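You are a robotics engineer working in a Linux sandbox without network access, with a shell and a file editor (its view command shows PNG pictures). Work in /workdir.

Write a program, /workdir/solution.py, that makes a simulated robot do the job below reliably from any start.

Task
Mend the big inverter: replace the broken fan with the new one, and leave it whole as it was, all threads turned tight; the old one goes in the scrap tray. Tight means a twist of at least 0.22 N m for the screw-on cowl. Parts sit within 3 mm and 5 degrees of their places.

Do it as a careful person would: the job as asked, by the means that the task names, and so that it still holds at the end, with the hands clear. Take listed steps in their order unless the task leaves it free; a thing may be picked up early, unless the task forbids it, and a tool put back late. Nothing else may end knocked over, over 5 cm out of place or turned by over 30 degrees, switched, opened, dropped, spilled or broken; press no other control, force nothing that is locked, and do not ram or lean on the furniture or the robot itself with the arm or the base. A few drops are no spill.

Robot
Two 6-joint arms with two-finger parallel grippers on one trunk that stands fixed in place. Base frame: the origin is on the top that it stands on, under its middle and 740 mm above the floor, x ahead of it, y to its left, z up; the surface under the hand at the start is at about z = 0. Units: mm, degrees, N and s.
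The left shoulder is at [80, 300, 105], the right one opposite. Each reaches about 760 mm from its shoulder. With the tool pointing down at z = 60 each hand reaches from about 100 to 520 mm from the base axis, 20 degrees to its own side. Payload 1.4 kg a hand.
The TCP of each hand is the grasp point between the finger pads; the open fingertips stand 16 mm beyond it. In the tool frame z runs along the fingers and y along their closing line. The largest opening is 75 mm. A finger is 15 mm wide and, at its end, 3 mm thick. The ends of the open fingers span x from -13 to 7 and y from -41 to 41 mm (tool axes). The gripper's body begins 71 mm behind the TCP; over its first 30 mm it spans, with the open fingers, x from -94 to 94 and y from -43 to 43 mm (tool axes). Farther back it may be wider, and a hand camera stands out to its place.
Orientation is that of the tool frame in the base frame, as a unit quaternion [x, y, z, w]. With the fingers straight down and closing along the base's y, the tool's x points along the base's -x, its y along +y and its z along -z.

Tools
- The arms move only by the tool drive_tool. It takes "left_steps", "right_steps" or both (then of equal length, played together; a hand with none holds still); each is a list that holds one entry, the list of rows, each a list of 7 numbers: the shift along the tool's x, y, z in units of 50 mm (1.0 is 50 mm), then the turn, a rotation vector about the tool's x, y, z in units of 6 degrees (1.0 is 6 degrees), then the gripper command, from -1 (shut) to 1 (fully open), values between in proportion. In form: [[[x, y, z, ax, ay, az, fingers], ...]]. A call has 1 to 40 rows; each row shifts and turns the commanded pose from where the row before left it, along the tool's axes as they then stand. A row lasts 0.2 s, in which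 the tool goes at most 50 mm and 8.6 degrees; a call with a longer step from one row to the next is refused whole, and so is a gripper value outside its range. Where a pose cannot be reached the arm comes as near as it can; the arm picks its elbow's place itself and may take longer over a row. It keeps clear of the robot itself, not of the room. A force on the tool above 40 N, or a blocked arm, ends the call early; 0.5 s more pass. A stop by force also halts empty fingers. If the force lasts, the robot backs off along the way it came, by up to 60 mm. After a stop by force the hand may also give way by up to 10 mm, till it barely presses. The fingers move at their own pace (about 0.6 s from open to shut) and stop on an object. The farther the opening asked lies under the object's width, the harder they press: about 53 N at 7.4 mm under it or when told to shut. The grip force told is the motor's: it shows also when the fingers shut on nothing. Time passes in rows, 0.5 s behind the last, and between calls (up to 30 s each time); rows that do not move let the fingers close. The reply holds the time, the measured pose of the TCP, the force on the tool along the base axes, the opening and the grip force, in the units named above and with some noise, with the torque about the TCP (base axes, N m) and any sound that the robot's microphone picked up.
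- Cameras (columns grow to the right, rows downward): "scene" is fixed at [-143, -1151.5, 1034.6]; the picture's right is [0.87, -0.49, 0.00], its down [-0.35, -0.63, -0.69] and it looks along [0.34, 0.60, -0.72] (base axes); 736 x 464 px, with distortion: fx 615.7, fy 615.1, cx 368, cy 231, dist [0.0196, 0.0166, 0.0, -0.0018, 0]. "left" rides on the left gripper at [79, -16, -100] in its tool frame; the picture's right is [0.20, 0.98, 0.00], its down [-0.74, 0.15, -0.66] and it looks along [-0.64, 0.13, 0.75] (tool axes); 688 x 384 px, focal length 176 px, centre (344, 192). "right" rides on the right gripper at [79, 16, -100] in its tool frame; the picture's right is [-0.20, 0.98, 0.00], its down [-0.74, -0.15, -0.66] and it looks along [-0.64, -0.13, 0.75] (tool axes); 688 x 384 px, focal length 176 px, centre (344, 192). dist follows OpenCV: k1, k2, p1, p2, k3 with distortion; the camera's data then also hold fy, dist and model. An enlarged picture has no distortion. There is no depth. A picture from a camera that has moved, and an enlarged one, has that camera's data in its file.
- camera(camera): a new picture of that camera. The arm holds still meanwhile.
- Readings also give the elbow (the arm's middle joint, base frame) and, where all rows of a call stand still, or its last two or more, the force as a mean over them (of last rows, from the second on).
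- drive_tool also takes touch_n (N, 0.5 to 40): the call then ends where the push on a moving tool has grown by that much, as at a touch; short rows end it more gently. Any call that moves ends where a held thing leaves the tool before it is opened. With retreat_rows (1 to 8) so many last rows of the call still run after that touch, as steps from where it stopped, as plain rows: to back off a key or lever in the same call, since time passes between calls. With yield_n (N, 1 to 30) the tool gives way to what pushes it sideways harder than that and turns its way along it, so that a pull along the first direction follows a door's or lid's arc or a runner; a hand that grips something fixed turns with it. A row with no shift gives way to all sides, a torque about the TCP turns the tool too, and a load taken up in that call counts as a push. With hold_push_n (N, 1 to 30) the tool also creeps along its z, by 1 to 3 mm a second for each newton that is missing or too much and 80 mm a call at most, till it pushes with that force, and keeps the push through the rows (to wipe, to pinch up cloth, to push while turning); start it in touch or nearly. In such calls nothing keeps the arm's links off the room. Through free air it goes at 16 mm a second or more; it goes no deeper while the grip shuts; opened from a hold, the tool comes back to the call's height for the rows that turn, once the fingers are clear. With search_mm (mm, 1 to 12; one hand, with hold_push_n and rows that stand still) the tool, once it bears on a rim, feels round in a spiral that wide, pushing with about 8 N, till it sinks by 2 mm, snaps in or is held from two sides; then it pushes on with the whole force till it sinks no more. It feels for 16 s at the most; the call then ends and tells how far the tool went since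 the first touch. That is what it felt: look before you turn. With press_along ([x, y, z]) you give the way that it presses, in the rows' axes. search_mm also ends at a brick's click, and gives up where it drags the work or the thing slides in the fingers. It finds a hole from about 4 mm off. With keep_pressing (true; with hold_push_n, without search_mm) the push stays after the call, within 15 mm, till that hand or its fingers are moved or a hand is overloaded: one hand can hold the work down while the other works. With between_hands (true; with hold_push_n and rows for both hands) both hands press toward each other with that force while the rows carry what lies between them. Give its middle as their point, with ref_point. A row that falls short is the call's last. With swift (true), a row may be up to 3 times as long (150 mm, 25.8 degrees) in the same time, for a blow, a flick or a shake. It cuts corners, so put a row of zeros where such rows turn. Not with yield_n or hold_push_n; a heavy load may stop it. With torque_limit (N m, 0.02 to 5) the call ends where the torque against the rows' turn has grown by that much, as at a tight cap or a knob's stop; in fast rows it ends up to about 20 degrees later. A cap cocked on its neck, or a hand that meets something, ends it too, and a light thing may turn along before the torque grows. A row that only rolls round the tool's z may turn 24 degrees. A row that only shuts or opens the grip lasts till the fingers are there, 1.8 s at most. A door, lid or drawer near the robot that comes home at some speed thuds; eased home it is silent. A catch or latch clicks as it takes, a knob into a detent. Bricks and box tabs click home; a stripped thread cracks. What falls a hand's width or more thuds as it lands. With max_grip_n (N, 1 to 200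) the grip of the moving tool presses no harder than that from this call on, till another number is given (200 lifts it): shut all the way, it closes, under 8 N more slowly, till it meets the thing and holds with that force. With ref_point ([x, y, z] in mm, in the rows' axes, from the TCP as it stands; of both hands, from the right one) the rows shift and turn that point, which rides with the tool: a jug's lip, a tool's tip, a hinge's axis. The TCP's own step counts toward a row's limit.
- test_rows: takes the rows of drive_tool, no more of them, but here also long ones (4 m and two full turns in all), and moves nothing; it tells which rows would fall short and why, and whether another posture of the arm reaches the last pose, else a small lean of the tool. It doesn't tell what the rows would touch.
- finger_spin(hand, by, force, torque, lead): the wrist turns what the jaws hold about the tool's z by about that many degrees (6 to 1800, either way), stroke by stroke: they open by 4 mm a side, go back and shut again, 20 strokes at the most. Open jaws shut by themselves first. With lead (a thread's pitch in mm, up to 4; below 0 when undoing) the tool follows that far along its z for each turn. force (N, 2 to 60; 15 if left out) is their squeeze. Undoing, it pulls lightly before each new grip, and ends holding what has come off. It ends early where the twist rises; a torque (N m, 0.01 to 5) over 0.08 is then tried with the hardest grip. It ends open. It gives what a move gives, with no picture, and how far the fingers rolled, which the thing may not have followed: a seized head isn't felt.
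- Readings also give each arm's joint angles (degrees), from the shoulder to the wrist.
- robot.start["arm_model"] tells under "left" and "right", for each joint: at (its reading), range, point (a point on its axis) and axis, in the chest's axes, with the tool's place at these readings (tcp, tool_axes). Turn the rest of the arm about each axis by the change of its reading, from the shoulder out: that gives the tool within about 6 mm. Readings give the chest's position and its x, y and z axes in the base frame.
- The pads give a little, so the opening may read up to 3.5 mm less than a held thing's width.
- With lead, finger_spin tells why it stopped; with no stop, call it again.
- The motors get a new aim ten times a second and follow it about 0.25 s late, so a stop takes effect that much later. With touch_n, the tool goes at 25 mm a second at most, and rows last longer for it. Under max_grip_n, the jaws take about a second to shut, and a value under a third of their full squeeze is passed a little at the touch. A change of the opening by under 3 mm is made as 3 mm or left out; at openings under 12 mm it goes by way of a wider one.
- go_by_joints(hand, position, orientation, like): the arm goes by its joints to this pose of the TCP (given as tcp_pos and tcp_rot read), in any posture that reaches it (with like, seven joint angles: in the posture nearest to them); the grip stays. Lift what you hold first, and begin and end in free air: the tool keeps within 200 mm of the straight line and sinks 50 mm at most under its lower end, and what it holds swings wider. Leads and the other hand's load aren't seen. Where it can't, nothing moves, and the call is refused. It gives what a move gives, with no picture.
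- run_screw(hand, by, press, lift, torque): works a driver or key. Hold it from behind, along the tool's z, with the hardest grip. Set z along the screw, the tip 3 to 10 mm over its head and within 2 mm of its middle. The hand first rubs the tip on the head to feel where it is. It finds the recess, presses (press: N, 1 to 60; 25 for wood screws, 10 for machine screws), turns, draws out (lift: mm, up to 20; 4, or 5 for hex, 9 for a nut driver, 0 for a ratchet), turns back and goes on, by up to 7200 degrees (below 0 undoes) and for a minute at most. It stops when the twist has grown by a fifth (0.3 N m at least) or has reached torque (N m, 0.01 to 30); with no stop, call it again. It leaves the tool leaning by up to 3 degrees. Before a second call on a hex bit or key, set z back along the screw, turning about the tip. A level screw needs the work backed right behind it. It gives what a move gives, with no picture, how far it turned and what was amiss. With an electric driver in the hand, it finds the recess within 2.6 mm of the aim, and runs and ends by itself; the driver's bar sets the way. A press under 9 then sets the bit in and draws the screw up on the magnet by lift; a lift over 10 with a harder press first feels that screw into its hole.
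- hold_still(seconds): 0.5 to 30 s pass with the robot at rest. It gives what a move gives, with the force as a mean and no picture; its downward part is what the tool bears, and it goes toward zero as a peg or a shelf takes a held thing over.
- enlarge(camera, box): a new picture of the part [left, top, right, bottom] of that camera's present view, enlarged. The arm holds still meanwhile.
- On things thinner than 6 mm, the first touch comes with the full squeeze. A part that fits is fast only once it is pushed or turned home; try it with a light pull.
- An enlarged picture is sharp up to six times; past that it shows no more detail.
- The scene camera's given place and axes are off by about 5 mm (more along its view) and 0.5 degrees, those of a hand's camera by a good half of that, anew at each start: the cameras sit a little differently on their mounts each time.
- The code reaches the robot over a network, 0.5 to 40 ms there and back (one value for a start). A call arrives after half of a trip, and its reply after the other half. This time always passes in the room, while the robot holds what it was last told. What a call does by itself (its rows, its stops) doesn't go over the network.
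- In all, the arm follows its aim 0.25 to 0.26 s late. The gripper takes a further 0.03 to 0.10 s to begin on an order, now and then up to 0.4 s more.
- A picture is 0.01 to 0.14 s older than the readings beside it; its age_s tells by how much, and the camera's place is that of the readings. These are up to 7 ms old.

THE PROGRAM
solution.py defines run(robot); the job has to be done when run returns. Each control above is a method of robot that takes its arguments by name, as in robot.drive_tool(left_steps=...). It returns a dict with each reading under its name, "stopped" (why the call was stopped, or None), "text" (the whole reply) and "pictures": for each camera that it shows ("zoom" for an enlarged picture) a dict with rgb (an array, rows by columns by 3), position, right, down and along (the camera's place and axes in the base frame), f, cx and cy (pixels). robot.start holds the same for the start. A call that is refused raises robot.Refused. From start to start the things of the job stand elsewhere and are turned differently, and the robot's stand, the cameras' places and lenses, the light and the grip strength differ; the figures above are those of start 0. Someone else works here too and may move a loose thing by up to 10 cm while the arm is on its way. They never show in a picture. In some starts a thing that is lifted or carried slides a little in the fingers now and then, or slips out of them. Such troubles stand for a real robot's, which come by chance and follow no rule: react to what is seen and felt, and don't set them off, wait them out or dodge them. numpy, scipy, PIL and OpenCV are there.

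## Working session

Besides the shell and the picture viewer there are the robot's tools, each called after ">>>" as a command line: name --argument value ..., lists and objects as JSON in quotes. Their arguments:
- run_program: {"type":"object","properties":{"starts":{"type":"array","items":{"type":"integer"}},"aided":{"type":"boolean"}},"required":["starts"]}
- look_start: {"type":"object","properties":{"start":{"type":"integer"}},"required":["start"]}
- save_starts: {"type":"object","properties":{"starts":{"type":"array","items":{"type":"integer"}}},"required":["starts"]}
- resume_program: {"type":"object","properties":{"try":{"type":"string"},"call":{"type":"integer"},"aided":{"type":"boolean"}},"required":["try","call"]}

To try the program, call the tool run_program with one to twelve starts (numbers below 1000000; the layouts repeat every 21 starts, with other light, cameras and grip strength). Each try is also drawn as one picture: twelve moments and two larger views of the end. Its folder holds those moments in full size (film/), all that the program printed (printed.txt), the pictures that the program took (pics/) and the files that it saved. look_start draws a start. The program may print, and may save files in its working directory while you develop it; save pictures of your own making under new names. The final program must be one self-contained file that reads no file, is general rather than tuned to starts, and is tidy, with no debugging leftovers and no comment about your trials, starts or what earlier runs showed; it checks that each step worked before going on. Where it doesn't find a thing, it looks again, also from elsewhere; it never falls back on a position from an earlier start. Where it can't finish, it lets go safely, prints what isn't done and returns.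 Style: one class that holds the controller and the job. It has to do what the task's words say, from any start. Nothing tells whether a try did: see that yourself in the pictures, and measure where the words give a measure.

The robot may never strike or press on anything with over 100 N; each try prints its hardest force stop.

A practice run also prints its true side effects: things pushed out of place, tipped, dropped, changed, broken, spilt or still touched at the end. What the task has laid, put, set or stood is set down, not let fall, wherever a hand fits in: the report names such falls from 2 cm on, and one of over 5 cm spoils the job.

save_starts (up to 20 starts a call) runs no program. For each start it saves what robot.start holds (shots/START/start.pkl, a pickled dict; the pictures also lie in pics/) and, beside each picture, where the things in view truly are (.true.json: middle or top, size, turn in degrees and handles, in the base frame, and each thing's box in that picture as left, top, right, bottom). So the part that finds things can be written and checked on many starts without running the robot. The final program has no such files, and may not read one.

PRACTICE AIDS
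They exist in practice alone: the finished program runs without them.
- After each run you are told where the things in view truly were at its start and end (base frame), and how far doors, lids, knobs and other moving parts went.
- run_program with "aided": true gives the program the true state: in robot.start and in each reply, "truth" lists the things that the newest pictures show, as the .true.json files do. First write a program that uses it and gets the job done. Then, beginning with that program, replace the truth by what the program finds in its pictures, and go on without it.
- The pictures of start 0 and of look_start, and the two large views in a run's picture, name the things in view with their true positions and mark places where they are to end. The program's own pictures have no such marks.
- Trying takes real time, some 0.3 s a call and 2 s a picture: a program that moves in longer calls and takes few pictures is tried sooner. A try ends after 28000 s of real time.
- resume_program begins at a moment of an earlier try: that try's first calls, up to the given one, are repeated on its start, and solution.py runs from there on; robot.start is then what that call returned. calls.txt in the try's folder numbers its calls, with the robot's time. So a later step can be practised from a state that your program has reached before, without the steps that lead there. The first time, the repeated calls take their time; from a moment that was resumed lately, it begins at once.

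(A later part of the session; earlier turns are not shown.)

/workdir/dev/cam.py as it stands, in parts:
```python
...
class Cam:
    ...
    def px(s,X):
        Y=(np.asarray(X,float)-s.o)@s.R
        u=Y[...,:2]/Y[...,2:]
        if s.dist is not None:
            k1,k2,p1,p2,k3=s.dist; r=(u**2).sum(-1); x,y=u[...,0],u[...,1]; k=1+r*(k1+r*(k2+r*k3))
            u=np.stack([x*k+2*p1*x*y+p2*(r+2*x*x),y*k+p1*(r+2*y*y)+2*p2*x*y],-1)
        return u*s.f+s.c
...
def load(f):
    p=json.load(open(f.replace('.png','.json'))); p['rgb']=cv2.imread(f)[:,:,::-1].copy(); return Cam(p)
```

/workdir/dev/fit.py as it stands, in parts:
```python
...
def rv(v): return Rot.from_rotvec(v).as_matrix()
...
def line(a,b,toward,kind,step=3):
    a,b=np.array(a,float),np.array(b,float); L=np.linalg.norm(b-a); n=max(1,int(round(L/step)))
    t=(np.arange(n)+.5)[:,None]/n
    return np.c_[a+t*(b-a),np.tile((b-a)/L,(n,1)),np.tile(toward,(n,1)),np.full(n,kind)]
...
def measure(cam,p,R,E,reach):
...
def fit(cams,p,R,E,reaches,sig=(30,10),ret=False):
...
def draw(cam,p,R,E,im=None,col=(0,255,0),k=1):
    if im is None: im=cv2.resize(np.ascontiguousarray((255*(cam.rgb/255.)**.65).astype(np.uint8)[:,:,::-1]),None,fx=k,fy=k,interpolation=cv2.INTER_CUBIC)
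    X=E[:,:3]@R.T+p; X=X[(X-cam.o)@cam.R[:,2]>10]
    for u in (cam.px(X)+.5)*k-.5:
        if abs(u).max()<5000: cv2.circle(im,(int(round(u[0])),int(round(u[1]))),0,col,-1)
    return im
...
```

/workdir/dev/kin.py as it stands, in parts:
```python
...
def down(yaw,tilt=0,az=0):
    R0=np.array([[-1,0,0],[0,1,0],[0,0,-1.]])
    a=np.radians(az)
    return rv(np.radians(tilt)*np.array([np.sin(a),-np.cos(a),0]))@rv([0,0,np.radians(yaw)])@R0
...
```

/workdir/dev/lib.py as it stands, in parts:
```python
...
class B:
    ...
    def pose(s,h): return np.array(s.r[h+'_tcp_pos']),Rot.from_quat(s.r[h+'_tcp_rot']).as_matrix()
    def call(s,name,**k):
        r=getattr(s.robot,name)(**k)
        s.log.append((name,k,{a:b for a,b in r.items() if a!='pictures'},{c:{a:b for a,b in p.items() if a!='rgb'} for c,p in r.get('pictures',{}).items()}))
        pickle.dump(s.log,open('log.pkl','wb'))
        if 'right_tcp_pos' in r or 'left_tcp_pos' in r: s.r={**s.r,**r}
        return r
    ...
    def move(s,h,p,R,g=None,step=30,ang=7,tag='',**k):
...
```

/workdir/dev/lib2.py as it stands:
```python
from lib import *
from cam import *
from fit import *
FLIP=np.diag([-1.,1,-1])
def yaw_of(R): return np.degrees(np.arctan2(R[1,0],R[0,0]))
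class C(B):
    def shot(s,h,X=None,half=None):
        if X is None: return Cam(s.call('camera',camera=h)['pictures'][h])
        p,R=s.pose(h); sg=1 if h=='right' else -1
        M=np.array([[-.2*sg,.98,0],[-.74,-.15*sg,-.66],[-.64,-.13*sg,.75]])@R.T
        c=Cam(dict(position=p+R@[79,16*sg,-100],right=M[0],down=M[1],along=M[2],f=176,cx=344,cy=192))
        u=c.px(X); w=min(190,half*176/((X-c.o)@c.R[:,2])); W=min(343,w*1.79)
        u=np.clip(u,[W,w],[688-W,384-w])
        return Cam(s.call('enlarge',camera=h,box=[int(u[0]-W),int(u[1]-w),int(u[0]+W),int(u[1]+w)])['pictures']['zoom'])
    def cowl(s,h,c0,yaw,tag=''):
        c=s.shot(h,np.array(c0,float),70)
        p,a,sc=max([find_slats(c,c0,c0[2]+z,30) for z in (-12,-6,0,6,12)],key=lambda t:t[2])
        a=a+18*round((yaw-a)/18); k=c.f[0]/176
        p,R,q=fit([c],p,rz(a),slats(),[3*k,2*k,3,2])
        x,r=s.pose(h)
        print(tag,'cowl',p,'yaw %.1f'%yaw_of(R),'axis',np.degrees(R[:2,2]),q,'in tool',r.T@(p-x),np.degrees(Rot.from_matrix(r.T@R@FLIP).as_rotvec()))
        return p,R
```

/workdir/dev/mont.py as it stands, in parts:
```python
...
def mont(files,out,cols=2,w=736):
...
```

```bash
cd /workdir; d=$(ls -d runs/* | tail -1); sed -e 's/ q \[.*\] None//' $d/printed.txt | cut -c1-170
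```

```text
 t 1.2 pos [ 397.  -296.3  199.8] err [-2.2  0.8 -1.9] rot [ 0.1  0.7 -0.2] F [0.7, -0.1, -2.3] T [0.03, 0.05, 0.04] o 75.1 0.2
 t 2.9 pos [ 254.1 -195.8  199.8] err [ 2.1  1.2 -0.2] rot [ 0.3 -0.1  1.4] F [2.7, 1.6, 2.4] T [0.0, -0.07, 0.06] o 75.1 0.1
 t 5.8 pos [ 252.4 -197.9  184.3] err [ 0.4 -0.9 -0.7] rot [-0.6 -0.7  1.5] F [2.3, 0.9, 2.3] T [-0.01, -0.06, 0.02] o 75.1 0.0
 cowl [ 251.3 -211.6  119.9] yaw -75.6 axis [3.  2.8] (217, 217, 0.17193420491736855) in tool [-14.7 -13.7  62.7] [11.8 -3.5  0.1]
 t 6.8 pos [ 255.3 -206.8  160.5] err [ 1.8  2.7 -1.3] rot [ 0.8 -0.9 -0.7] F [-1.6, 0.0, -1.0] T [0.05, -0.02, -0.05] o 44.9 0.1
 cowl [ 250.6 -211.7  122.9] yaw -74.9 axis [3.3 2.9] (211, 215, 0.13437250194955408) in tool [-2.8 -4.  37.9] [ 1.4 -0.6 -1.4]
 t 8.0 pos [ 250.1 -210.8  143.1] err [-1.7 -0.1  0.2] rot [ 0.2  0.5 -0.6] F [2.5, 2.0, 1.6] T [-0.01, 0.05, -0.03] o 44.9 0.0
 cowl [ 252.1 -209.8  123. ] yaw -74.8 axis [3.2 2.6] (199, 208, 0.15337440829553678) in tool [ 1.1  3.7 19.8] [-0.6 -0.1 -0.6]
 t 9.4 pos [ 253.8 -208.8  142.8] err [ 0.6  0.1 -0.2] rot [ 0.1 -0.5 -0.3] F [-1.4, -1.0, -0.4] T [0.11, 0.01, 0.08] o 13.6 30.9
 t 10.2 pos [ 253.8 -208.8  142.7] err [ 0.6  0.1 -0.3] rot [ 0.  -0.2 -0.3] F [-2.5, -2.2, -0.8] T [0.03, -0.05, 0.04] o 13.6 32.0
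gripped cowl [ 249.1 -206.3  119. ] yaw -78.9 axis [-2.8 -1.1] (54, 97, 0.8262054798130594) in tool [ 4.3 -2.4 23.8] [-6.5  2.3  3.8]
10 t 11.1 pos [ 254.3 -208.3  143.1] err [1.1 0.6 0. ] rot [-0.4  0.  -3.8] F [-1.2, -1.7, 0.5] T [0.04, 0.17, -0.5] o 13.6 32.4
20 t 12.1 pos [ 255.6 -208.1  143.5] err [2.4 0.8 0.4] rot [-0.3 -0.5 -3.5] F [-0.6, -2.2, 2.7] T [-0.12, 0.38, -0.36] o 13.6 32.3
45 t 13.4 pos [ 258.4 -207.   144.4] err [5.2 1.9 1. ] rot [-0.1 -1.5 -2.6] F [-0.2, 0.9, 7.2] T [-0.57, 0.0, -0.11] o 13.6 31.9
90 t 15.3 pos [ 261.3 -204.1  145.8] err [8.1 4.7 2.1] rot [ 0.8 -2.6 -2.8] F [-1.0, 2.0, 10.9] T [-0.17, -0.61, -0.1] o 13.6 31.3
turned cowl [ 258.6 -206.5  127.3] yaw 12.1 axis [3.3 3.2] (161, 171, 0.2665887493276157) in tool [ 2.8 -1.3 18.6] [0.9 2.8 0. ]
135 t 17.3 pos [ 260.7 -201.3  146.1] err [7.4 7.5 2. ] rot [ 1.9 -2.7 -1.9] F [4.5, 5.2, 17.8] T [0.03, 0.06, -0.13] o 13.6 31.8
180 t 19.2 pos [ 257.  -200.4  145.9] err [3.7 8.4 1.4] rot [ 2.5 -1.3 -1.9] F [1.2, 3.4, 11.1] T [0.3, 0.08, -0.1] o 13.6 32.4
turned cowl [ 256.9 -203.6  128.2] yaw 103.8 axis [2.6 3.9] (163, 175, 0.16010341514156154) in tool [ 3.2  0.2 17.7] [-1.5  3.6 -0.4]
 t 20.6 pos [ 273.9 -196.8  147.2] err [20.6 12.   2.7] rot [ 2.6 -5.3  0.6] F [4.7, 4.1, 10.3] T [0.04, 0.16, -0.09] o 67.0 0.0
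 t 21.4 pos [ 273.9 -196.8  147.2] err [20.6 12.   2.7] rot [ 2.6 -5.3  0.6] F [4.8, 3.7, 9.4] T [0.07, 0.16, -0.09] o 67.0 0.0
 t 24.1 pos [ 255.1 -212.2  146.3] err [ 1.8 -3.4  1.3] rot [-0.9 -0.6  2. ] F [-0.4, -0.1, 1.5] T [-0.02, 0.01, 0.04] o 67.3 0.0
 t 26.8 pos [ 253.4 -208.   145.5] err [0.1 0.8 0.5] rot [ 0.2 -0.2  2.1] F [3.0, 1.0, 2.2] T [0.01, -0.06, 0.03] o 67.3 0.0
free cowl [ 252.3 -210.   124.2] yaw -69.2 axis [3.3 2.7] (212, 214, 0.16838929199412028) in tool [-1.  -0.3 21.4] [ 0.4 -0.  -3.6]
 t 27.6 pos [ 252.6 -208.2  144.2] err [-0.9  0.9  0. ] rot [ 0.   0.1 -1.3] F [-3.2, 0.6, -2.1] T [0.06, 0.04, -0.07] o 67.3 0.0
 t 29.9 pos [ 248.  -221.4  144.7] err [ -5.5 -12.3   0.5] rot [-4.   0.7  0.3] F [-0.3, -6.5, 5.7] T [0.12, -0.03, -0.11] o 18.4 35.7
 t 30.6 pos [ 248.3 -221.9  144.7] err [ -5.2 -12.8   0.5] rot [-4.   0.5  0.1] F [-1.4, -5.3, 5.6] T [0.06, -0.07, -0.09] o 18.0 34.1
10 t 31.6 pos [ 251.4 -222.1  145.2] err [ -2.1 -13.1   0.9] rot [-4.4 -0.1 -1.3] F [-0.8, -8.1, 5.6] T [0.11, 0.04, -0.19] o 18.0 32.2
20 t 32.5 pos [ 255.  -222.1  145. ] err [  1.5 -13.1   0.7] rot [-4.3 -1.5 -1.6] F [0.2, -7.0, 10.5] T [-0.1, 0.05, -0.15] o 18.0 32.5
45 t 33.8 pos [ 263.8 -220.3  145.9] err [ 10.3 -11.3   1.4] rot [-3.7 -3.7 -1.2] F [3.8, -6.1, 12.4] T [0.02, 0.07, -0.18] o 17.7 31.3
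90 t 35.8 pos [ 275.2 -208.5  146.5] err [21.7  0.5  1.6] rot [-1.  -6.2 -1.3] F [4.0, -1.2, 12.4] T [-0.07, -0.22, -0.11] o 17.3 30.4
turned cowl [ 257.2 -205.8  129.4] yaw 19.7 axis [3.7 3.2] (162, 180, 0.20787674760411606) in tool [16.5  9.8 15.9] [-2.6  6.  -0.7]
135 t 37.8 pos [ 274.9 -194.4  146.4] err [21.4 14.6  1.1] rot [ 3.4 -6.1 -1.7] F [5.4, 6.8, 15.1] T [-0.06, -0.14, -0.14] o 16.7 42.6
180 t 39.7 pos [ 262.3 -185.8  145.8] err [ 8.8 23.2  0.1] rot [ 6.2 -2.2 -2.1] F [-0.1, 8.1, 10.1] T [0.23, -0.33, -0.17] o 16.7 41.1
turned cowl [ 257.3 -205.2  130.1] yaw 112.7 axis [2.4 4.3] (182, 194, 0.22046540871485698) in tool [17.8 11.  14.6] [-4.   6.9 -3.7]
 t 40.9 pos [ 271.6 -189.9  148.3] err [18.1 19.1  2.6] rot [ 5.  -4.7  0.5] F [3.2, 7.7, 12.5] T [0.12, 0.23, -0.12] o 66.3 0.1
 t 41.6 pos [ 271.6 -189.9  148.3] err [18.1 19.1  2.6] rot [ 5.  -4.7  0.5] F [3.2, 6.7, 12.7] T [0.07, 0.22, -0.11] o 66.3 0.2
 t 44.3 pos [ 252.2 -211.8  147.9] err [-1.4 -2.8  1.7] rot [-0.3  0.4  2.1] F [1.9, -0.3, 2.2] T [-0.01, -0.01, 0.06] o 67.0 0.1
 t 47.0 pos [ 253.4 -207.5  147.3] err [-0.2  1.5  1.1] rot [ 0.4 -0.2  1.9] F [2.4, 0.5, 1.6] T [0.04, -0.03, 0.02] o 67.0 0.0
free cowl [ 252.7 -209.9  126.3] yaw -71.8 axis [3.2 2.8] (199, 203, 0.1714342619139215) in tool [-1.5 -0.2 21.1] [ 0.4 -0.3  4.5]
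 t 47.8 pos [ 253.8 -207.3  147.6] err [-0.   1.6  1.3] rot [ 0.4 -0.3  0.9] F [2.4, 0.2, 1.5] T [0.06, -0.06, 0.02] o 67.0 0.1
 t 50.1 pos [ 254.4 -209.   147.5] err [ 0.6 -0.1  1.2] rot [-0.2 -0.4  0.2] F [1.1, -2.0, 0.0] T [0.12, -0.01, 0.01] o 13.6 39.3
 t 50.9 pos [ 254.4 -209.   147.5] err [ 0.6 -0.1  1.2] rot [-0.2 -0.4  0.2] F [1.2, -1.9, 0.8] T [0.15, 0.13, 0.04] o 13.6 39.6
10 t 51.9 pos [ 255.3 -208.6  147.8] err [1.5 0.3 1.4] rot [-0.5 -0.4 -1.5] F [1.3, -2.1, 2.3] T [0.07, 0.47, -0.11] o 13.6 39.4
20 t 52.8 pos [ 256.5 -208.3  148. ] err [2.7 0.6 1.6] rot [-0.1 -0.9 -2.4] F [1.6, -2.1, 6.1] T [-0.19, 0.49, -0.14] o 13.6 39.0
45 t 54.1 pos [ 258.8 -206.9  148.9] err [4.9 2.  2.2] rot [-0.2 -1.8 -2.6] F [3.0, -0.7, 9.6] T [-0.36, 0.46, -0.16] o 13.6 39.2
90 t 56.0 pos [ 261.6 -203.4  150.3] err [7.7 5.5 3.3] rot [ 1.  -2.7 -2.4] F [3.5, 2.9, 14.3] T [-0.41, 0.08, -0.17] o 13.6 39.1
turned cowl [ 258.7 -206.2  130.6] yaw 15.7 axis [3.3 3.2] (152, 172, 0.20892238344256991) in tool [ 3.1 -1.4 19.8] [ 0.7  2.9 -0. ]
135 t 58.0 pos [ 260.9 -200.7  150.8] err [7.  8.2 3.4] rot [ 2.  -2.5 -2. ] F [3.6, 4.0, 17.5] T [0.17, -0.08, -0.13] o 13.6 38.9
180 t 60.1 pos [ 256.8 -199.8  150.5] err [2.9 9.  2.7] rot [ 2.6 -1.  -1.4] F [0.2, 5.9, 12.3] T [0.0, -0.06, -0.12] o 13.6 39.4
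turned cowl [ 256.6 -203.8  131.2] yaw 107.3 axis [2.5 4. ] (159, 176, 0.171238177423574) in tool [ 4.   0.6 19.3] [-1.4  3.5 -0.3]
 t 61.3 pos [ 253.6 -207.2  149.5] err [-0.3  1.6  1.7] rot [ 0.4 -0.3 -0.2] F [2.2, 1.3, 2.3] T [0.02, 0.0, -0.04] o 67.7 0.1
 t 62.0 pos [ 253.6 -207.2  149.5] err [-0.3  1.6  1.7] rot [ 0.4 -0.3 -0.2] F [1.3, 0.8, 1.0] T [0.05, -0.01, -0.03] o 67.7 0.0
 t 64.7 pos [ 254.1 -208.3  149.5] err [0.2 0.5 1.2] rot [0.4 0.  1.9] F [-2.2, 0.2, -2.6] T [0.03, 0.0, 0.05] o 67.7 0.1
 t 67.5 pos [ 253.7 -207.8  150. ] err [-0.2  1.   1.7] rot [ 0.3 -0.2  2.1] F [2.8, 0.4, 2.4] T [0.05, -0.01, 0.02] o 67.7 0.1
free cowl [ 252.5 -210.2  127.5] yaw -72.2 axis [3.2 2.7] (201, 204, 0.15019732279228282) in tool [-1.2 -0.5 22.6] [ 0.3 -0.1  2.5]
 t 68.2 pos [ 254.3 -208.2  149.2] err [0.7 1.  1.8] rot [ 0.2 -0.1  0.9] F [2.3, 2.6, 1.9] T [0.01, -0.07, 0.04] o 67.7 0.1
 t 70.8 pos [ 255.6 -219.7  148.8] err [  2.  -10.5   1.4] rot [-3.2 -1.2 -0.2] F [4.6, -3.1, 9.6] T [-0.29, 0.08, -0.06] o 13.9 31.6
 t 71.5 pos [ 255.6 -219.7  148.8] err [  2.  -10.5   1.4] rot [-3.2 -1.2 -0.2] F [4.0, -2.6, 9.2] T [-0.3, 0.11, -0.06] o 13.9 31.7
```

```bash
cd /workdir/dev
cat > ../solution.py <<'E'
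import sys; sys.path.insert(0,'/workdir/dev')
from lib2 import *
def run(robot):
    b=C(robot)
    for h in ('left','right'):
        p,R=b.pose(h)
        b.move(h,p+[0,0,40],rv([0,0,0])@down(yaw_of(R@FLIP),10,yaw_of(R@FLIP)))
        for g in (1,.3,-.4,-1):
            b.move(h,*b.cmd[h],g=g); b.move(h,*b.cmd[h])
            b.call('enlarge',camera=h,box=[229,150,459,278])
E
```

```text
(no output)
```

>>> run_program --starts '[8,2]' --aided true

```text
start 8: the program ran to its end; ended at 15 s after 26 calls; force stops 0; side effects: none; picture: runs/007_start8/film.png
truly, at the start (base frame, mm): big inverter middle [243.0, -153.0, 49.0], turned -78.0 degrees; new fan middle [460.0, 61.0, 21.0], turned -74.0 degrees; screw-on cowl middle [252.0, -197.0, 118.0], turned -77.0 degrees; mend scrap top [435.0, -467.0, 4.0], turned -127.0 degrees; scrap tray middle [435.0, -467.0, 15.0], turned -127.0 degrees; leaflet middle [658.0, -163.0, 203.0], turned -92.0 degrees
truly, at the end (base frame, mm): big inverter middle [243.0, -153.0, 49.0], turned -78.0 degrees; new fan middle [460.0, 61.0, 21.0], turned -74.0 degrees; screw-on cowl middle [252.0, -197.0, 118.0], turned -77.0 degrees; mend scrap top [435.0, -467.0, 4.0], turned -127.0 degrees; scrap tray middle [435.0, -467.0, 15.0], turned -127.0 degrees; leaflet middle [658.0, -163.0, 203.0], turned -92.0 degrees
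, 1.8] T [-0.04, 0.06, 0.03] o 49.0 0.1 q [0.5, 15.8, 0.0, 80.6, 74.1, 89.7, 0.8] None
 t 4.1 pos [398.6 295.6 147.3] err [-1.6 -0.8 -1.3] rot [-0.4  0.4 -0.4] F [5.5, 0.0, 1.6] T [-0.03, 0.05, -0.04] o 49.0 0.2 q [0.5, 15.8, 0.0, 80.6, 74.1, 89.7, 0.8] None
 t 5.0 pos [398.7 296.8 147.2] err [-1.5  0.4 -1.4] rot [-0.4  0.4 -0.1] F [0.4, 0.3, -1.0] T [-0.04, 0.05, -0.01] o 23.1 0.1 q [0.3, 15.8, 0.0, 80.6, 74.1, 89.7, 0.8] None
 t 5.8 pos [398.7 296.8 147.2] err [-1.5  0.4 -1.4] rot [-0.4  0.4 -0.1] F [0.2, -0.5, -0.5] T [-0.03, 0.02, -0.02] o 23.1 0.0 q [0.3, 15.8, 0.0, 80.6, 74.1, 89.7, 0.8] None
 t 6.7 pos [398.7 296.6 147.5] err [-1.5  0.2 -1.1] rot [-0.4  0.4 -0.1] F [0.0, -0.3, -2.4] T [0.0, 0.04, 0.0] o 0.0 40.9 q [0.4, 15.8, 0.0, 80.5, 74.1, 89.7, 0.8] None
 t 7.4 pos [398.7 296.6 147.6] err [-1.5  0.2 -1. ] rot [-0.4  0.4 -0.1] F [0.3, -0.7, -1.3] T [0.0, -0.01, 0.01] o 0.0 40.2 q [0.4, 15.8, 0.0, 80.5, 74.1, 89.7, 0.8] None
 t 8.4 pos [ 397.  -296.4  170.3] err [-2.2  0.7 -1.5] rot [0.3 0.9 0.3] F [0.0, -0.5, -1.8] T [0.04, 0.04, 0.01] o 75.1 0.0 q [0.5, 17.0, 0.0, 73.7, 80.3, 89.9, 0.7] None
 t 9.1 pos [ 397.3 -296.5  170.8] err [-1.9  0.6 -1. ] rot [0.3 0.9 0.3] F [-0.4, -0.8, -2.8] T [0.03, 0.04, 0.04] o 75.1 0.0 q [0.5, 17.0, 0.0, 73.6, 80.3, 89.9, 0.7] None
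 t 9.8 pos [ 397.4 -296.5  170.8] err [-1.8  0.6 -1. ] rot [0.3 0.9 0.3] F [-1.0, -1.1, -2.1] T [0.09, 0.03, 0.0] o 75.1 0.1 q [0.5, 17.0, 0.0, 73.6, 80.3, 89.9, 0.7] None
 t 10.8 pos [ 397.7 -296.8  171.2] err [-1.5  0.3 -0.6] rot [0.1 0.2 0.1] F [6.1, -0.6, 3.4] T [0.0, 0.01, 0.03] o 49.0 0.0 q [0.4, 16.6, 0.0, 74.0, 79.8, 89.9, 0.8] None
 t 11.5 pos [ 397.8 -296.8  171.2] err [-1.4  0.3 -0.6] rot [0.1 0.2 0.1] F [5.6, 0.0, 2.8] T [0.04, 0.09, 0.03] o 49.0 0.1 q [0.4, 16.6, 0.0, 74.0, 79.7, 89.9, 0.8] None
 t 12.4 pos [ 397.9 -296.7  171.1] err [-1.3  0.4 -0.7] rot [0.1 0.2 0.2] F [5.6, 0.2, 3.3] T [0.05, 0.06, 0.01] o 23.1 0.0 q [0.4, 16.5, 0.0, 74.1, 79.6, 89.9, 0.7] None
 t 13.1 pos [ 397.9 -296.7  171.1] err [-1.3  0.4 -0.7] rot [0.1 0.2 0.2] F [5.4, -0.3, 1.9] T [0.02, 0.06, -0.01] o 23.1 0.1 q [0.4, 16.5, 0.0, 74.1, 79.6, 89.9, 0.7] None
 t 14.1 pos [ 398.8 -296.5  171.8] err [-0.4  0.6  0. ] rot [0.1 0.1 0.2] F [-4.0, -0.6, -3.6] T [0.06, -0.03, 0.03] o 0.0 40.3 q [0.5, 16.6, 0.0, 73.8, 79.7, 90.1, 0.7] None
 t 14.8 pos [ 398.9 -296.5  171.9] err [-0.3  0.6  0.1] rot [0.1 0.1 0.2] F [-4.2, -0.6, -2.7] T [0.04, 0.01, 0.03] o 0.0 40.5 q [0.5, 16.6, 0.0, 73.8, 79.7, 90.1, 0.7] None

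start 2: the program ran to its end; ended at 15 s after 26 calls; force stops 0; side effects: none; picture: runs/007_start2/film.png
truly, at the start (base frame, mm): big inverter middle [338.0, -162.0, 49.0], turned -58.0 degrees; new fan middle [451.0, 57.0, 21.0], turned 173.0 degrees; screw-on cowl middle [362.0, -200.0, 118.0], turned -58.0 degrees; mend scrap top [431.0, -522.0, 4.0], turned -104.0 degrees; scrap tray middle [431.0, -522.0, 15.0], turned -104.0 degrees; leaflet middle [650.0, -243.0, 203.0], turned -91.0 degrees
truly, at the end (base frame, mm): big inverter middle [338.0, -162.0, 49.0], turned -58.0 degrees; new fan middle [451.0, 57.0, 21.0], turned 173.0 degrees; screw-on cowl middle [362.0, -200.0, 118.0], turned -58.0 degrees; mend scrap top [431.0, -522.0, 4.0], turned -104.0 degrees; scrap tray middle [431.0, -522.0, 15.0], turned -104.0 degrees; leaflet middle [650.0, -243.0, 203.0], turned -91.0 degrees
] o 49.0 0.0 q [0.7, 17.0, 0.0, 72.1, 81.3, 89.9, 0.9] None
 t 4.0 pos [397.6 294.6 177.1] err [-1.8 -1.7 -1. ] rot [-0.4  0.5 -0.4] F [6.9, 1.3, 3.3] T [-0.01, 0.07, -0.02] o 49.0 0.1 q [0.8, 17.0, 0.0, 72.1, 81.3, 89.9, 0.9] None
 t 5.0 pos [397.6 294.5 177.2] err [-1.8 -1.8 -0.9] rot [-0.4  0.5 -0.4] F [5.3, 0.5, 2.2] T [0.0, 0.06, -0.03] o 22.9 0.0 q [0.7, 17.0, 0.0, 72.1, 81.3, 89.8, 0.9] None
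 t 5.7 pos [397.6 294.5 177.2] err [-1.8 -1.8 -0.9] rot [-0.4  0.5 -0.4] F [3.8, 0.5, 2.9] T [0.02, 0.03, -0.08] o 22.9 0.1 q [0.7, 17.0, 0.0, 72.1, 81.3, 89.8, 0.9] None
 t 6.6 pos [397.6 294.5 177.2] err [-1.8 -1.8 -0.9] rot [-0.2  0.4 -0.3] F [4.9, 0.0, 1.4] T [0.0, 0.03, -0.06] o 0.0 39.9 q [0.7, 17.0, 0.0, 72.1, 81.3, 89.8, 0.9] None
 t 7.3 pos [397.5 294.6 177.2] err [-1.9 -1.7 -0.9] rot [-0.2  0.4 -0.3] F [3.9, 1.2, 2.3] T [-0.01, 0.03, -0.04] o 0.0 40.8 q [0.7, 17.0, 0.0, 72.1, 81.3, 89.8, 0.9] None
 t 8.3 pos [ 354.7 -293.5  176.1] err [ 3.1  1.2 -1.3] rot [ 0.5 -1.5  0.7] F [-4.3, -1.7, -3.1] T [0.0, -0.06, 0.07] o 74.8 0.1 q [0.9, 5.0, 0.0, 86.7, 76.7, 90.1, 3.1] None
 t 9.0 pos [ 350.2 -294.2  177. ] err [-1.4  0.5 -0.4] rot [ 0.3 -0.4  0.6] F [-5.4, -1.3, -3.5] T [0.06, -0.07, 0.05] o 74.8 0.1 q [0.8, 5.1, 0.0, 86.5, 78.0, 90.3, 3.1] None
 t 9.7 pos [ 350.2 -294.2  177. ] err [-1.4  0.5 -0.4] rot [ 0.3 -0.4  0.6] F [-4.2, -0.1, -3.5] T [0.06, -0.03, 0.09] o 74.8 0.0 q [0.8, 5.1, 0.0, 86.5, 78.0, 90.3, 3.1] None
 t 10.6 pos [ 350.6 -294.7  177.1] err [-1.   0.  -0.3] rot [ 0.3 -0.4  0.5] F [-5.6, 0.4, -4.6] T [-0.02, -0.06, 0.01] o 48.9 0.1 q [0.7, 5.2, 0.0, 86.3, 78.1, 90.2, 3.1] None
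 t 11.3 pos [ 350.6 -294.7  177.1] err [-1.   0.  -0.3] rot [ 0.3 -0.4  0.5] F [-5.0, -0.1, -2.7] T [0.01, -0.06, 0.06] o 48.9 0.0 q [0.7, 5.2, 0.0, 86.3, 78.1, 90.2, 3.1] None
 t 12.3 pos [ 350.9 -294.7  177.3] err [-0.7  0.  -0.1] rot [ 0.1 -0.4  0.3] F [-4.3, 0.1, -4.5] T [0.05, -0.03, 0.06] o 22.9 0.1 q [0.8, 5.3, 0.0, 86.1, 78.2, 90.5, 3.3] None
 t 13.0 pos [ 351.1 -295.   177.4] err [-0.5 -0.3  0. ] rot [ 0.2 -0.3  0.3] F [-5.4, 0.4, -3.2] T [0.03, -0.04, 0.03] o 22.9 0.0 q [0.7, 5.4, 0.0, 86.0, 78.2, 90.4, 3.3] None
 t 13.9 pos [ 351.2 -295.   177.6] err [-0.4 -0.3  0.2] rot [ 0.2 -0.3  0.3] F [-4.7, -0.9, -4.1] T [0.03, 0.0, 0.02] o 0.0 39.9 q [0.7, 5.5, 0.0, 85.9, 78.4, 90.4, 3.3] None
 t 14.6 pos [ 351.3 -295.   177.7] err [-0.3 -0.3  0.3] rot [ 0.2 -0.3  0.3] F [-4.7, -0.3, -2.8] T [0.01, -0.04, 0.08] o 0.0 40.1 q [0.7, 5.5, 0.0, 85.9, 78.4, 90.4, 3.3] None
```

```bash
cd /workdir; d=$(ls -d runs/*start8 | tail -1); python3 - <<E
import cv2,numpy as np,glob
f=sorted(glob.glob('$d/pics/*zoom.png'))
L=[(255*(cv2.imread(x)/255.)**.5).astype(np.uint8) for x in f]
cv2.imwrite('pics/a.png',np.vstack([np.hstack([L[i],L[i+4]]) for i in (0,1,3)]))
E
```

```text
(no output)
```

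View /workdir/pics/a.png

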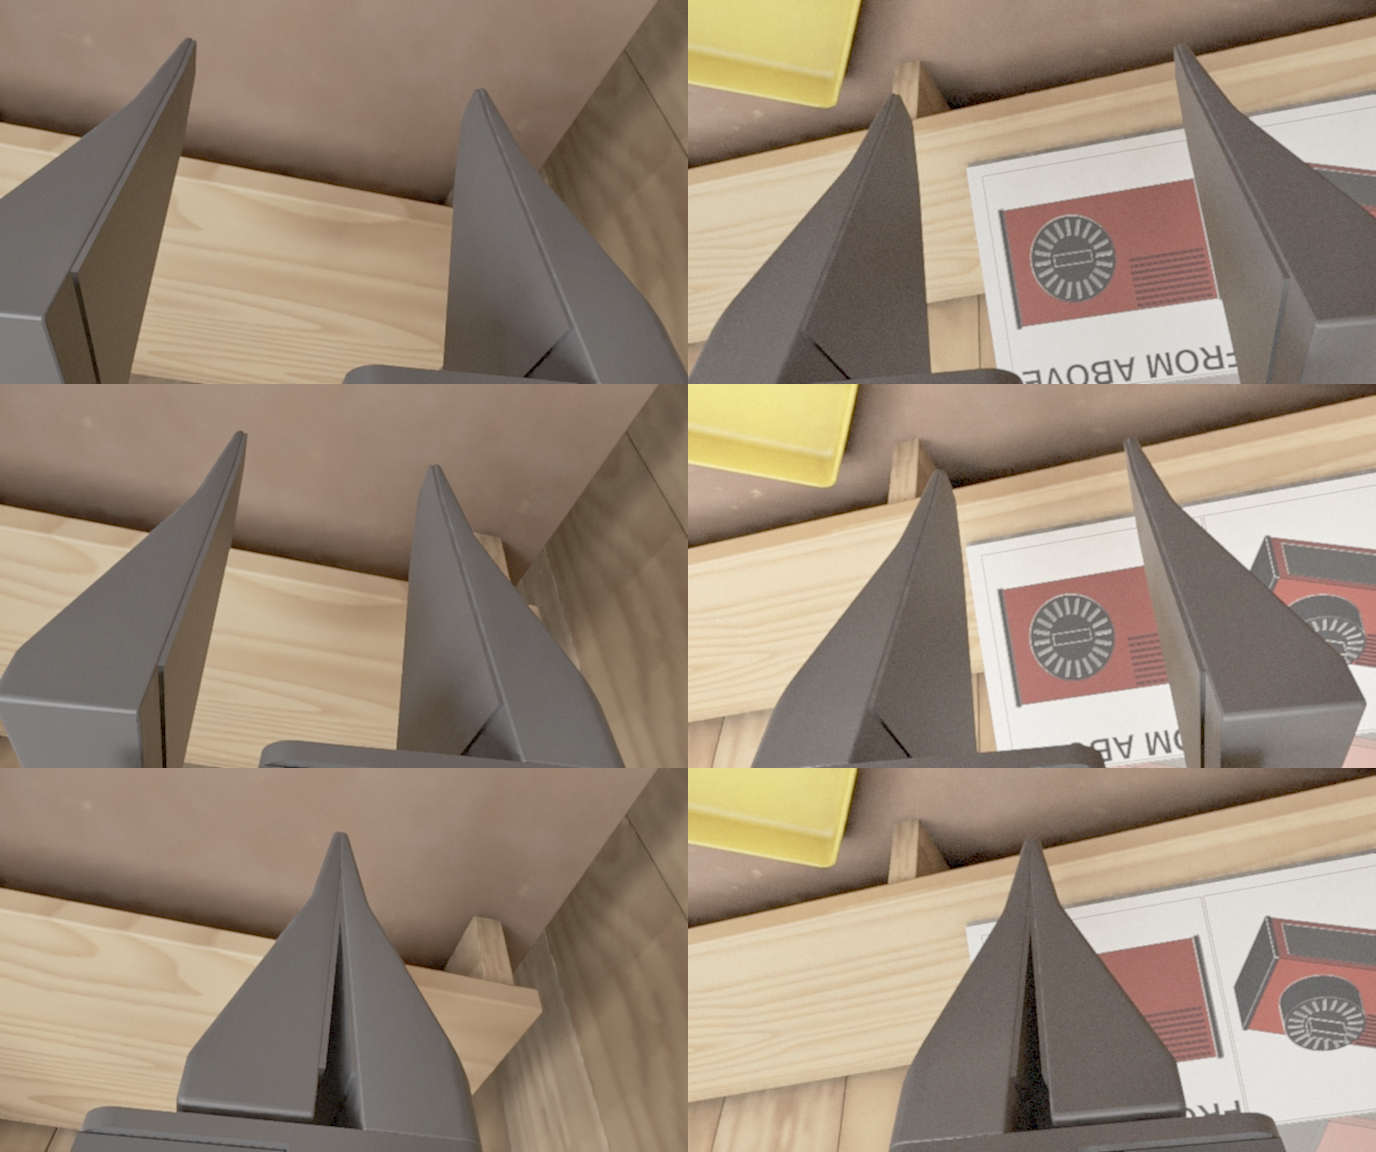

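```bash
cd /workdir/dev; cat > t2.py <<'E'
from cam import *; from fit import *
import glob,pickle
np.set_printoptions(precision=1,suppress=True,linewidth=170)
def toolcam(f,rd,h):
    c=load(f); p=np.array(rd[h+'_tcp_pos']); R=Rot.from_quat(rd[h+'_tcp_rot']).as_matrix()
    c.o=R.T@(c.o-p); c.R=R.T@c.R; return c
def contour(c,seed):
    g=c.rgb.astype(np.float32); g=cv2.GaussianBlur(g,(0,0),.8)
    g=cv2.resize(g,None,fx=4,fy=4,interpolation=cv2.INTER_CUBIC)
    v=g[...,0]-.75*g[...,2]
    m=(v<th).astype(np.uint8); m[330*4:]=0
    m=cv2.morphologyEx(m,cv2.MORPH_OPEN,np.ones((5,5)))
    n,l=cv2.connectedComponents(m); k=l[int(seed[1]*4),int(seed[0]*4)]
    cs=max(cv2.findContours((l==k).astype(np.uint8),cv2.RETR_EXTERNAL,cv2.CHAIN_APPROX_NONE)[0],key=len)[:,0]
    return (cs+.5)/4-.5
th=30
for run in ('007_start8','007_start2'):
  log=pickle.load(open(f'../runs/{run}/log.pkl','rb')); fs=sorted(glob.glob(f'../runs/{run}/pics/*zoom.png'))
  rds=[log[i-1][2] for i,l in enumerate(log) if l[0]=='enlarge']
  for h,k in (('left',0),('right',4)):
    cams=[toolcam(fs[k+i],rds[k+i],h) for i in range(3)]; op=[rds[k+i][h+'_opening'] for i in range(3)]
    print(run,h,cams[0].o,np.round(cams[0].R.T*1000).astype(int).tolist(),cams[0].f,op)
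    if h=='right': continue
    for sg in (-1,1):
        C=[contour(c,c.px([15,sg*(o/2+6),-25])) for c,o in zip(cams,op)]
        # epipolar coordinates: angle about y, and y/rho
        def ep(c,u):
            d=np.c_[(u-c.c)/c.f,np.ones(len(u))]@c.R.T
            return np.degrees(np.arctan2(-d[:,0],d[:,2])),d[:,1]/np.hypot(d[:,0],d[:,2])
        Ep=[ep(c,u) for c,u in zip(cams,C)]
        a0=Ep[0][0].min(); print(' finger',sg,'tip angle',[round(e[0].min(),2) for e in Ep])
        for da in (.15,.5,1,2,3,4,6,8,10,13,16,20):
            out=[]
            for side in (np.min,np.max):
                s=[side(e[1][abs(e[0]-a0-da)<.03]*sg)*sg for e in Ep]
                j=2 if side is np.max else 1
                rho=sg*(op[0]-op[j])/2/(s[0]-s[j]); a=np.radians(a0+da)
                out.append(cams[0].o+rho*np.array([-np.sin(a),s[0],np.cos(a)]))
            print('   ',da,out[0],out[1])
E
python3 t2.py
```

```text
007_start8 left [  79.4  -16.4 -100.3] [[203, 979, 0], [-738, 153, -657], [-644, 133, 754]] [526.1 526.1] [75.1, 49.0, 23.1]
 finger -1 tip angle [np.float64(20.43), np.float64(20.18), np.float64(25.18)]Traceback (most recent call last):
  File "/workdir/dev/t2.py", line 35, in <module>
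    s=[side(e[1][abs(e[0]-a0-da)<.03]*sg)*sg for e in Ep]
       ~~~~^^^^^^^^^^^^^^^^^^^^^^^^^^^^^^
    return _wrapreduction(a, np.minimum, 'min', axis, None, out,
                          keepdims=keepdims, initial=initial, where=where)
    return ufunc.reduce(obj, axis, dtype, out, **passkwargs)
           ~~~~~~~~~~~~^^^^^^^^^^^^^^^^^^^^^^^^^^^^^^^^^^^^^
ValueError: zero-size array to reduction operation minimum which has no identity
```

```bash
cd /workdir/dev; cat > t2.py <<'E'
from cam import *; from fit import *
import glob,pickle,copy
from scipy.optimize import least_squares
np.set_printoptions(precision=1,suppress=True,linewidth=170)
def toolcam(c,rd,h):
    p=np.array(rd[h+'_tcp_pos']); R=Rot.from_quat(rd[h+'_tcp_rot']).as_matrix()
    c.o=R.T@(c.o-p); c.R=R.T@c.R; return c
views=[];G=0;grp=[]
for run in ('007_start8','007_start2'):
  log=pickle.load(open(f'../runs/{run}/log.pkl','rb')); fs=sorted(glob.glob(f'../runs/{run}/pics/*zoom.png'))
  rds=[log[i-1][2] for i,l in enumerate(log) if l[0]=='enlarge']
  for h,k in (('left',0),('right',4)):
    for i in range(3): views.append((toolcam(load(fs[k+i]),rds[k+i],h),rds[k+i][h+'_opening'],G))
    G+=1; grp.append((run,h))
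for s in range(21):
    if s in (8,2): continue
    d=pickle.load(open(f'../shots/{s}/start.pkl','rb'))
    for h in ('left','right'):
        views.append((toolcam(Cam(d['pictures'][h]),d,h),d[h+'_opening'],G)); G+=1; grp.append((s,h))
def tri(u0,u1,sg):
    A=[];b=[]
    for (c,o,_),u in zip(views,(u0,u1)):
        d=c.R@np.r_[(np.array(u)-c.c)/c.f,1]; d/=np.linalg.norm(d); P=np.eye(3)-np.outer(d,d)
        A.append(P); b.append(P@(c.o-[0,sg*o/2,0]))
    return np.linalg.lstsq(np.vstack(A),np.concatenate(b),rcond=None)[0]
for n,a,b,sg in (('tip',(191,38),(241,47),-1),('knee',(132,100),(191,113),-1),('far',(194,75),(246,80),-1),('tip',(481,88),(434,81),1),('far',(464,120),(419,110),1),('knee',(522,172),(470,155),1)): print(n,sg,tri(a,b,sg))
V0=np.array([[-22,2,-40],[-7,0.3,14],[5,0,16],[5,3,16],[12,5,-5],[22,20,-35.]])
def model(V,o):
    out=[];seg=[]
    for f,sg in enumerate((-1,1)):
        W=V[f]*[1,sg,1]+[0,sg*o/2,0]
        for i,tw,n in ((0,[0,-sg,0],12),(2,[0,0,1],2),(3,[0,sg,0],8),(4,[0,sg,0],10)):
            if i==0 and o<40: continue
            a,b=W[i],W[i+1]; e=line(a+.1*(b-a),b-.1*(b-a),tw,0,np.linalg.norm(b-a)*.8/n); out.append(e)
    return np.vstack(out)
if __name__=='__main__':
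  V=np.array([V0,V0]); off=np.zeros((G,6))
  for it,reach in enumerate((12,8,5,3,2,2)):
    M=[]
    for c,o,g in views:
        r=max(2,reach*c.f[0]/526*(1.5 if c.f[0]<200 else 1)); ok,q,n,b=measure(c,off[g,:3],rv(off[g,3:]),model(V,o),r); M.append((ok,q,n,np.minimum(b/5,1)*(1 if c.f[0]>200 else .5)))
    def res(x):
        V=x[:36].reshape(2,6,3); off=x[36:].reshape(G,6); out=[]; mm={}
        for (c,o,g),(ok,q,n,w) in zip(views,M):
            if o not in mm: mm[o]=model(V,o)[:,:3]
            r=((c.px(mm[o]@rv(off[g,3:]).T+off[g,:3])-q)*n).sum(1)*w*ok; s=max(.4,reach/4)
            out.append(r/s/np.sqrt(1+(r/s)**2))
        return np.concatenate(out+[((V-V0)/[6,6,3]).ravel(),(V[0]-V[1]).ravel()/.5,(off/[2,2,2,.005,.005,.005]).ravel()])
    x=least_squares(res,np.r_[V.ravel(),off.ravel()],max_nfev=6,x_scale='jac').x
    V=x[:36].reshape(2,6,3); off=x[36:].reshape(G,6)
  print(V); print(np.c_[off[:,:3],np.degrees(off[:,3:])][:12]); print(off[::2,:3].mean(0),off[1::2,:3].mean(0),off[:,:3].std(0))
  pickle.dump((V,off,grp),open('fing.pkl','wb'))
  from mont import mont
  mont([draw(c,off[g,:3],rv(off[g,3:]),model(V,o),k=2)[:500,300:1100] for c,o,g in (views[0],views[4],views[8],views[9])],'../pics/a.png',2,800)
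E
time python3 t2.py
```

```text
tip -1 [-0.7 -3.3 19. ]
knee -1 [ -1.3 -10.3  -8.9]
far -1 [-4.2 -0.3  9. ]
tip 1 [ 4.6 -1.5 11. ]
far 1 [-4.6 -3.1  8.9]
knee 1 [  5.5   2.  -18.4]
[[[-45.7   1.9 -35.1]
  [ -4.6  -0.4  13.5]
  [  5.4   1.5  16.4]
  [  7.3   2.6  14.5]
  [  8.4   4.9  -4. ]
  [ 21.4  16.7 -35.3]]

 [[-45.8   1.7 -35. ]
  [ -4.6  -0.6  13.5]
  [  5.4   1.6  16.5]
  [  7.3   2.8  14.5]
  [  8.4   5.   -3.9]
  [ 21.7  16.7 -35.2]]]
[[-0.2 -0.1 -2.  -0.1 -0.1  0.1]
 [-0.6  0.5  2.9 -0.2  0.   0.1]
 [ 0.7  0.2  0.3  0.  -0.1  0.3]
 [ 5.3  2.2 -2.3 -0.1  0.3 -0.3]
 [-0.1  0.5 -1.7 -0.  -0.   0. ]
 [-1.1 -1.1 -2.   0.1 -0.  -0. ]
 [-2.2 -0.1  0.1 -0.   0.   0. ]
 [-0.4 -0.7 -0.1  0.   0.  -0. ]
 [-3.3  1.6  1.5 -0.1  0.   0.1]
 [-1.4  0.6 -0.8 -0.   0.  -0. ]
 [-2.5 -1.5  1.8  0.   0.  -0. ]
 [-1.2  2.4 -1.3  0.1 -0.  -0.1]]
[-0.5 -0.4  0.1] [0.3 0.3 0.1] [1.8 1.4 1.8]
real	0m40.126s
user	0m47.781s
sys	0m0.312s
```

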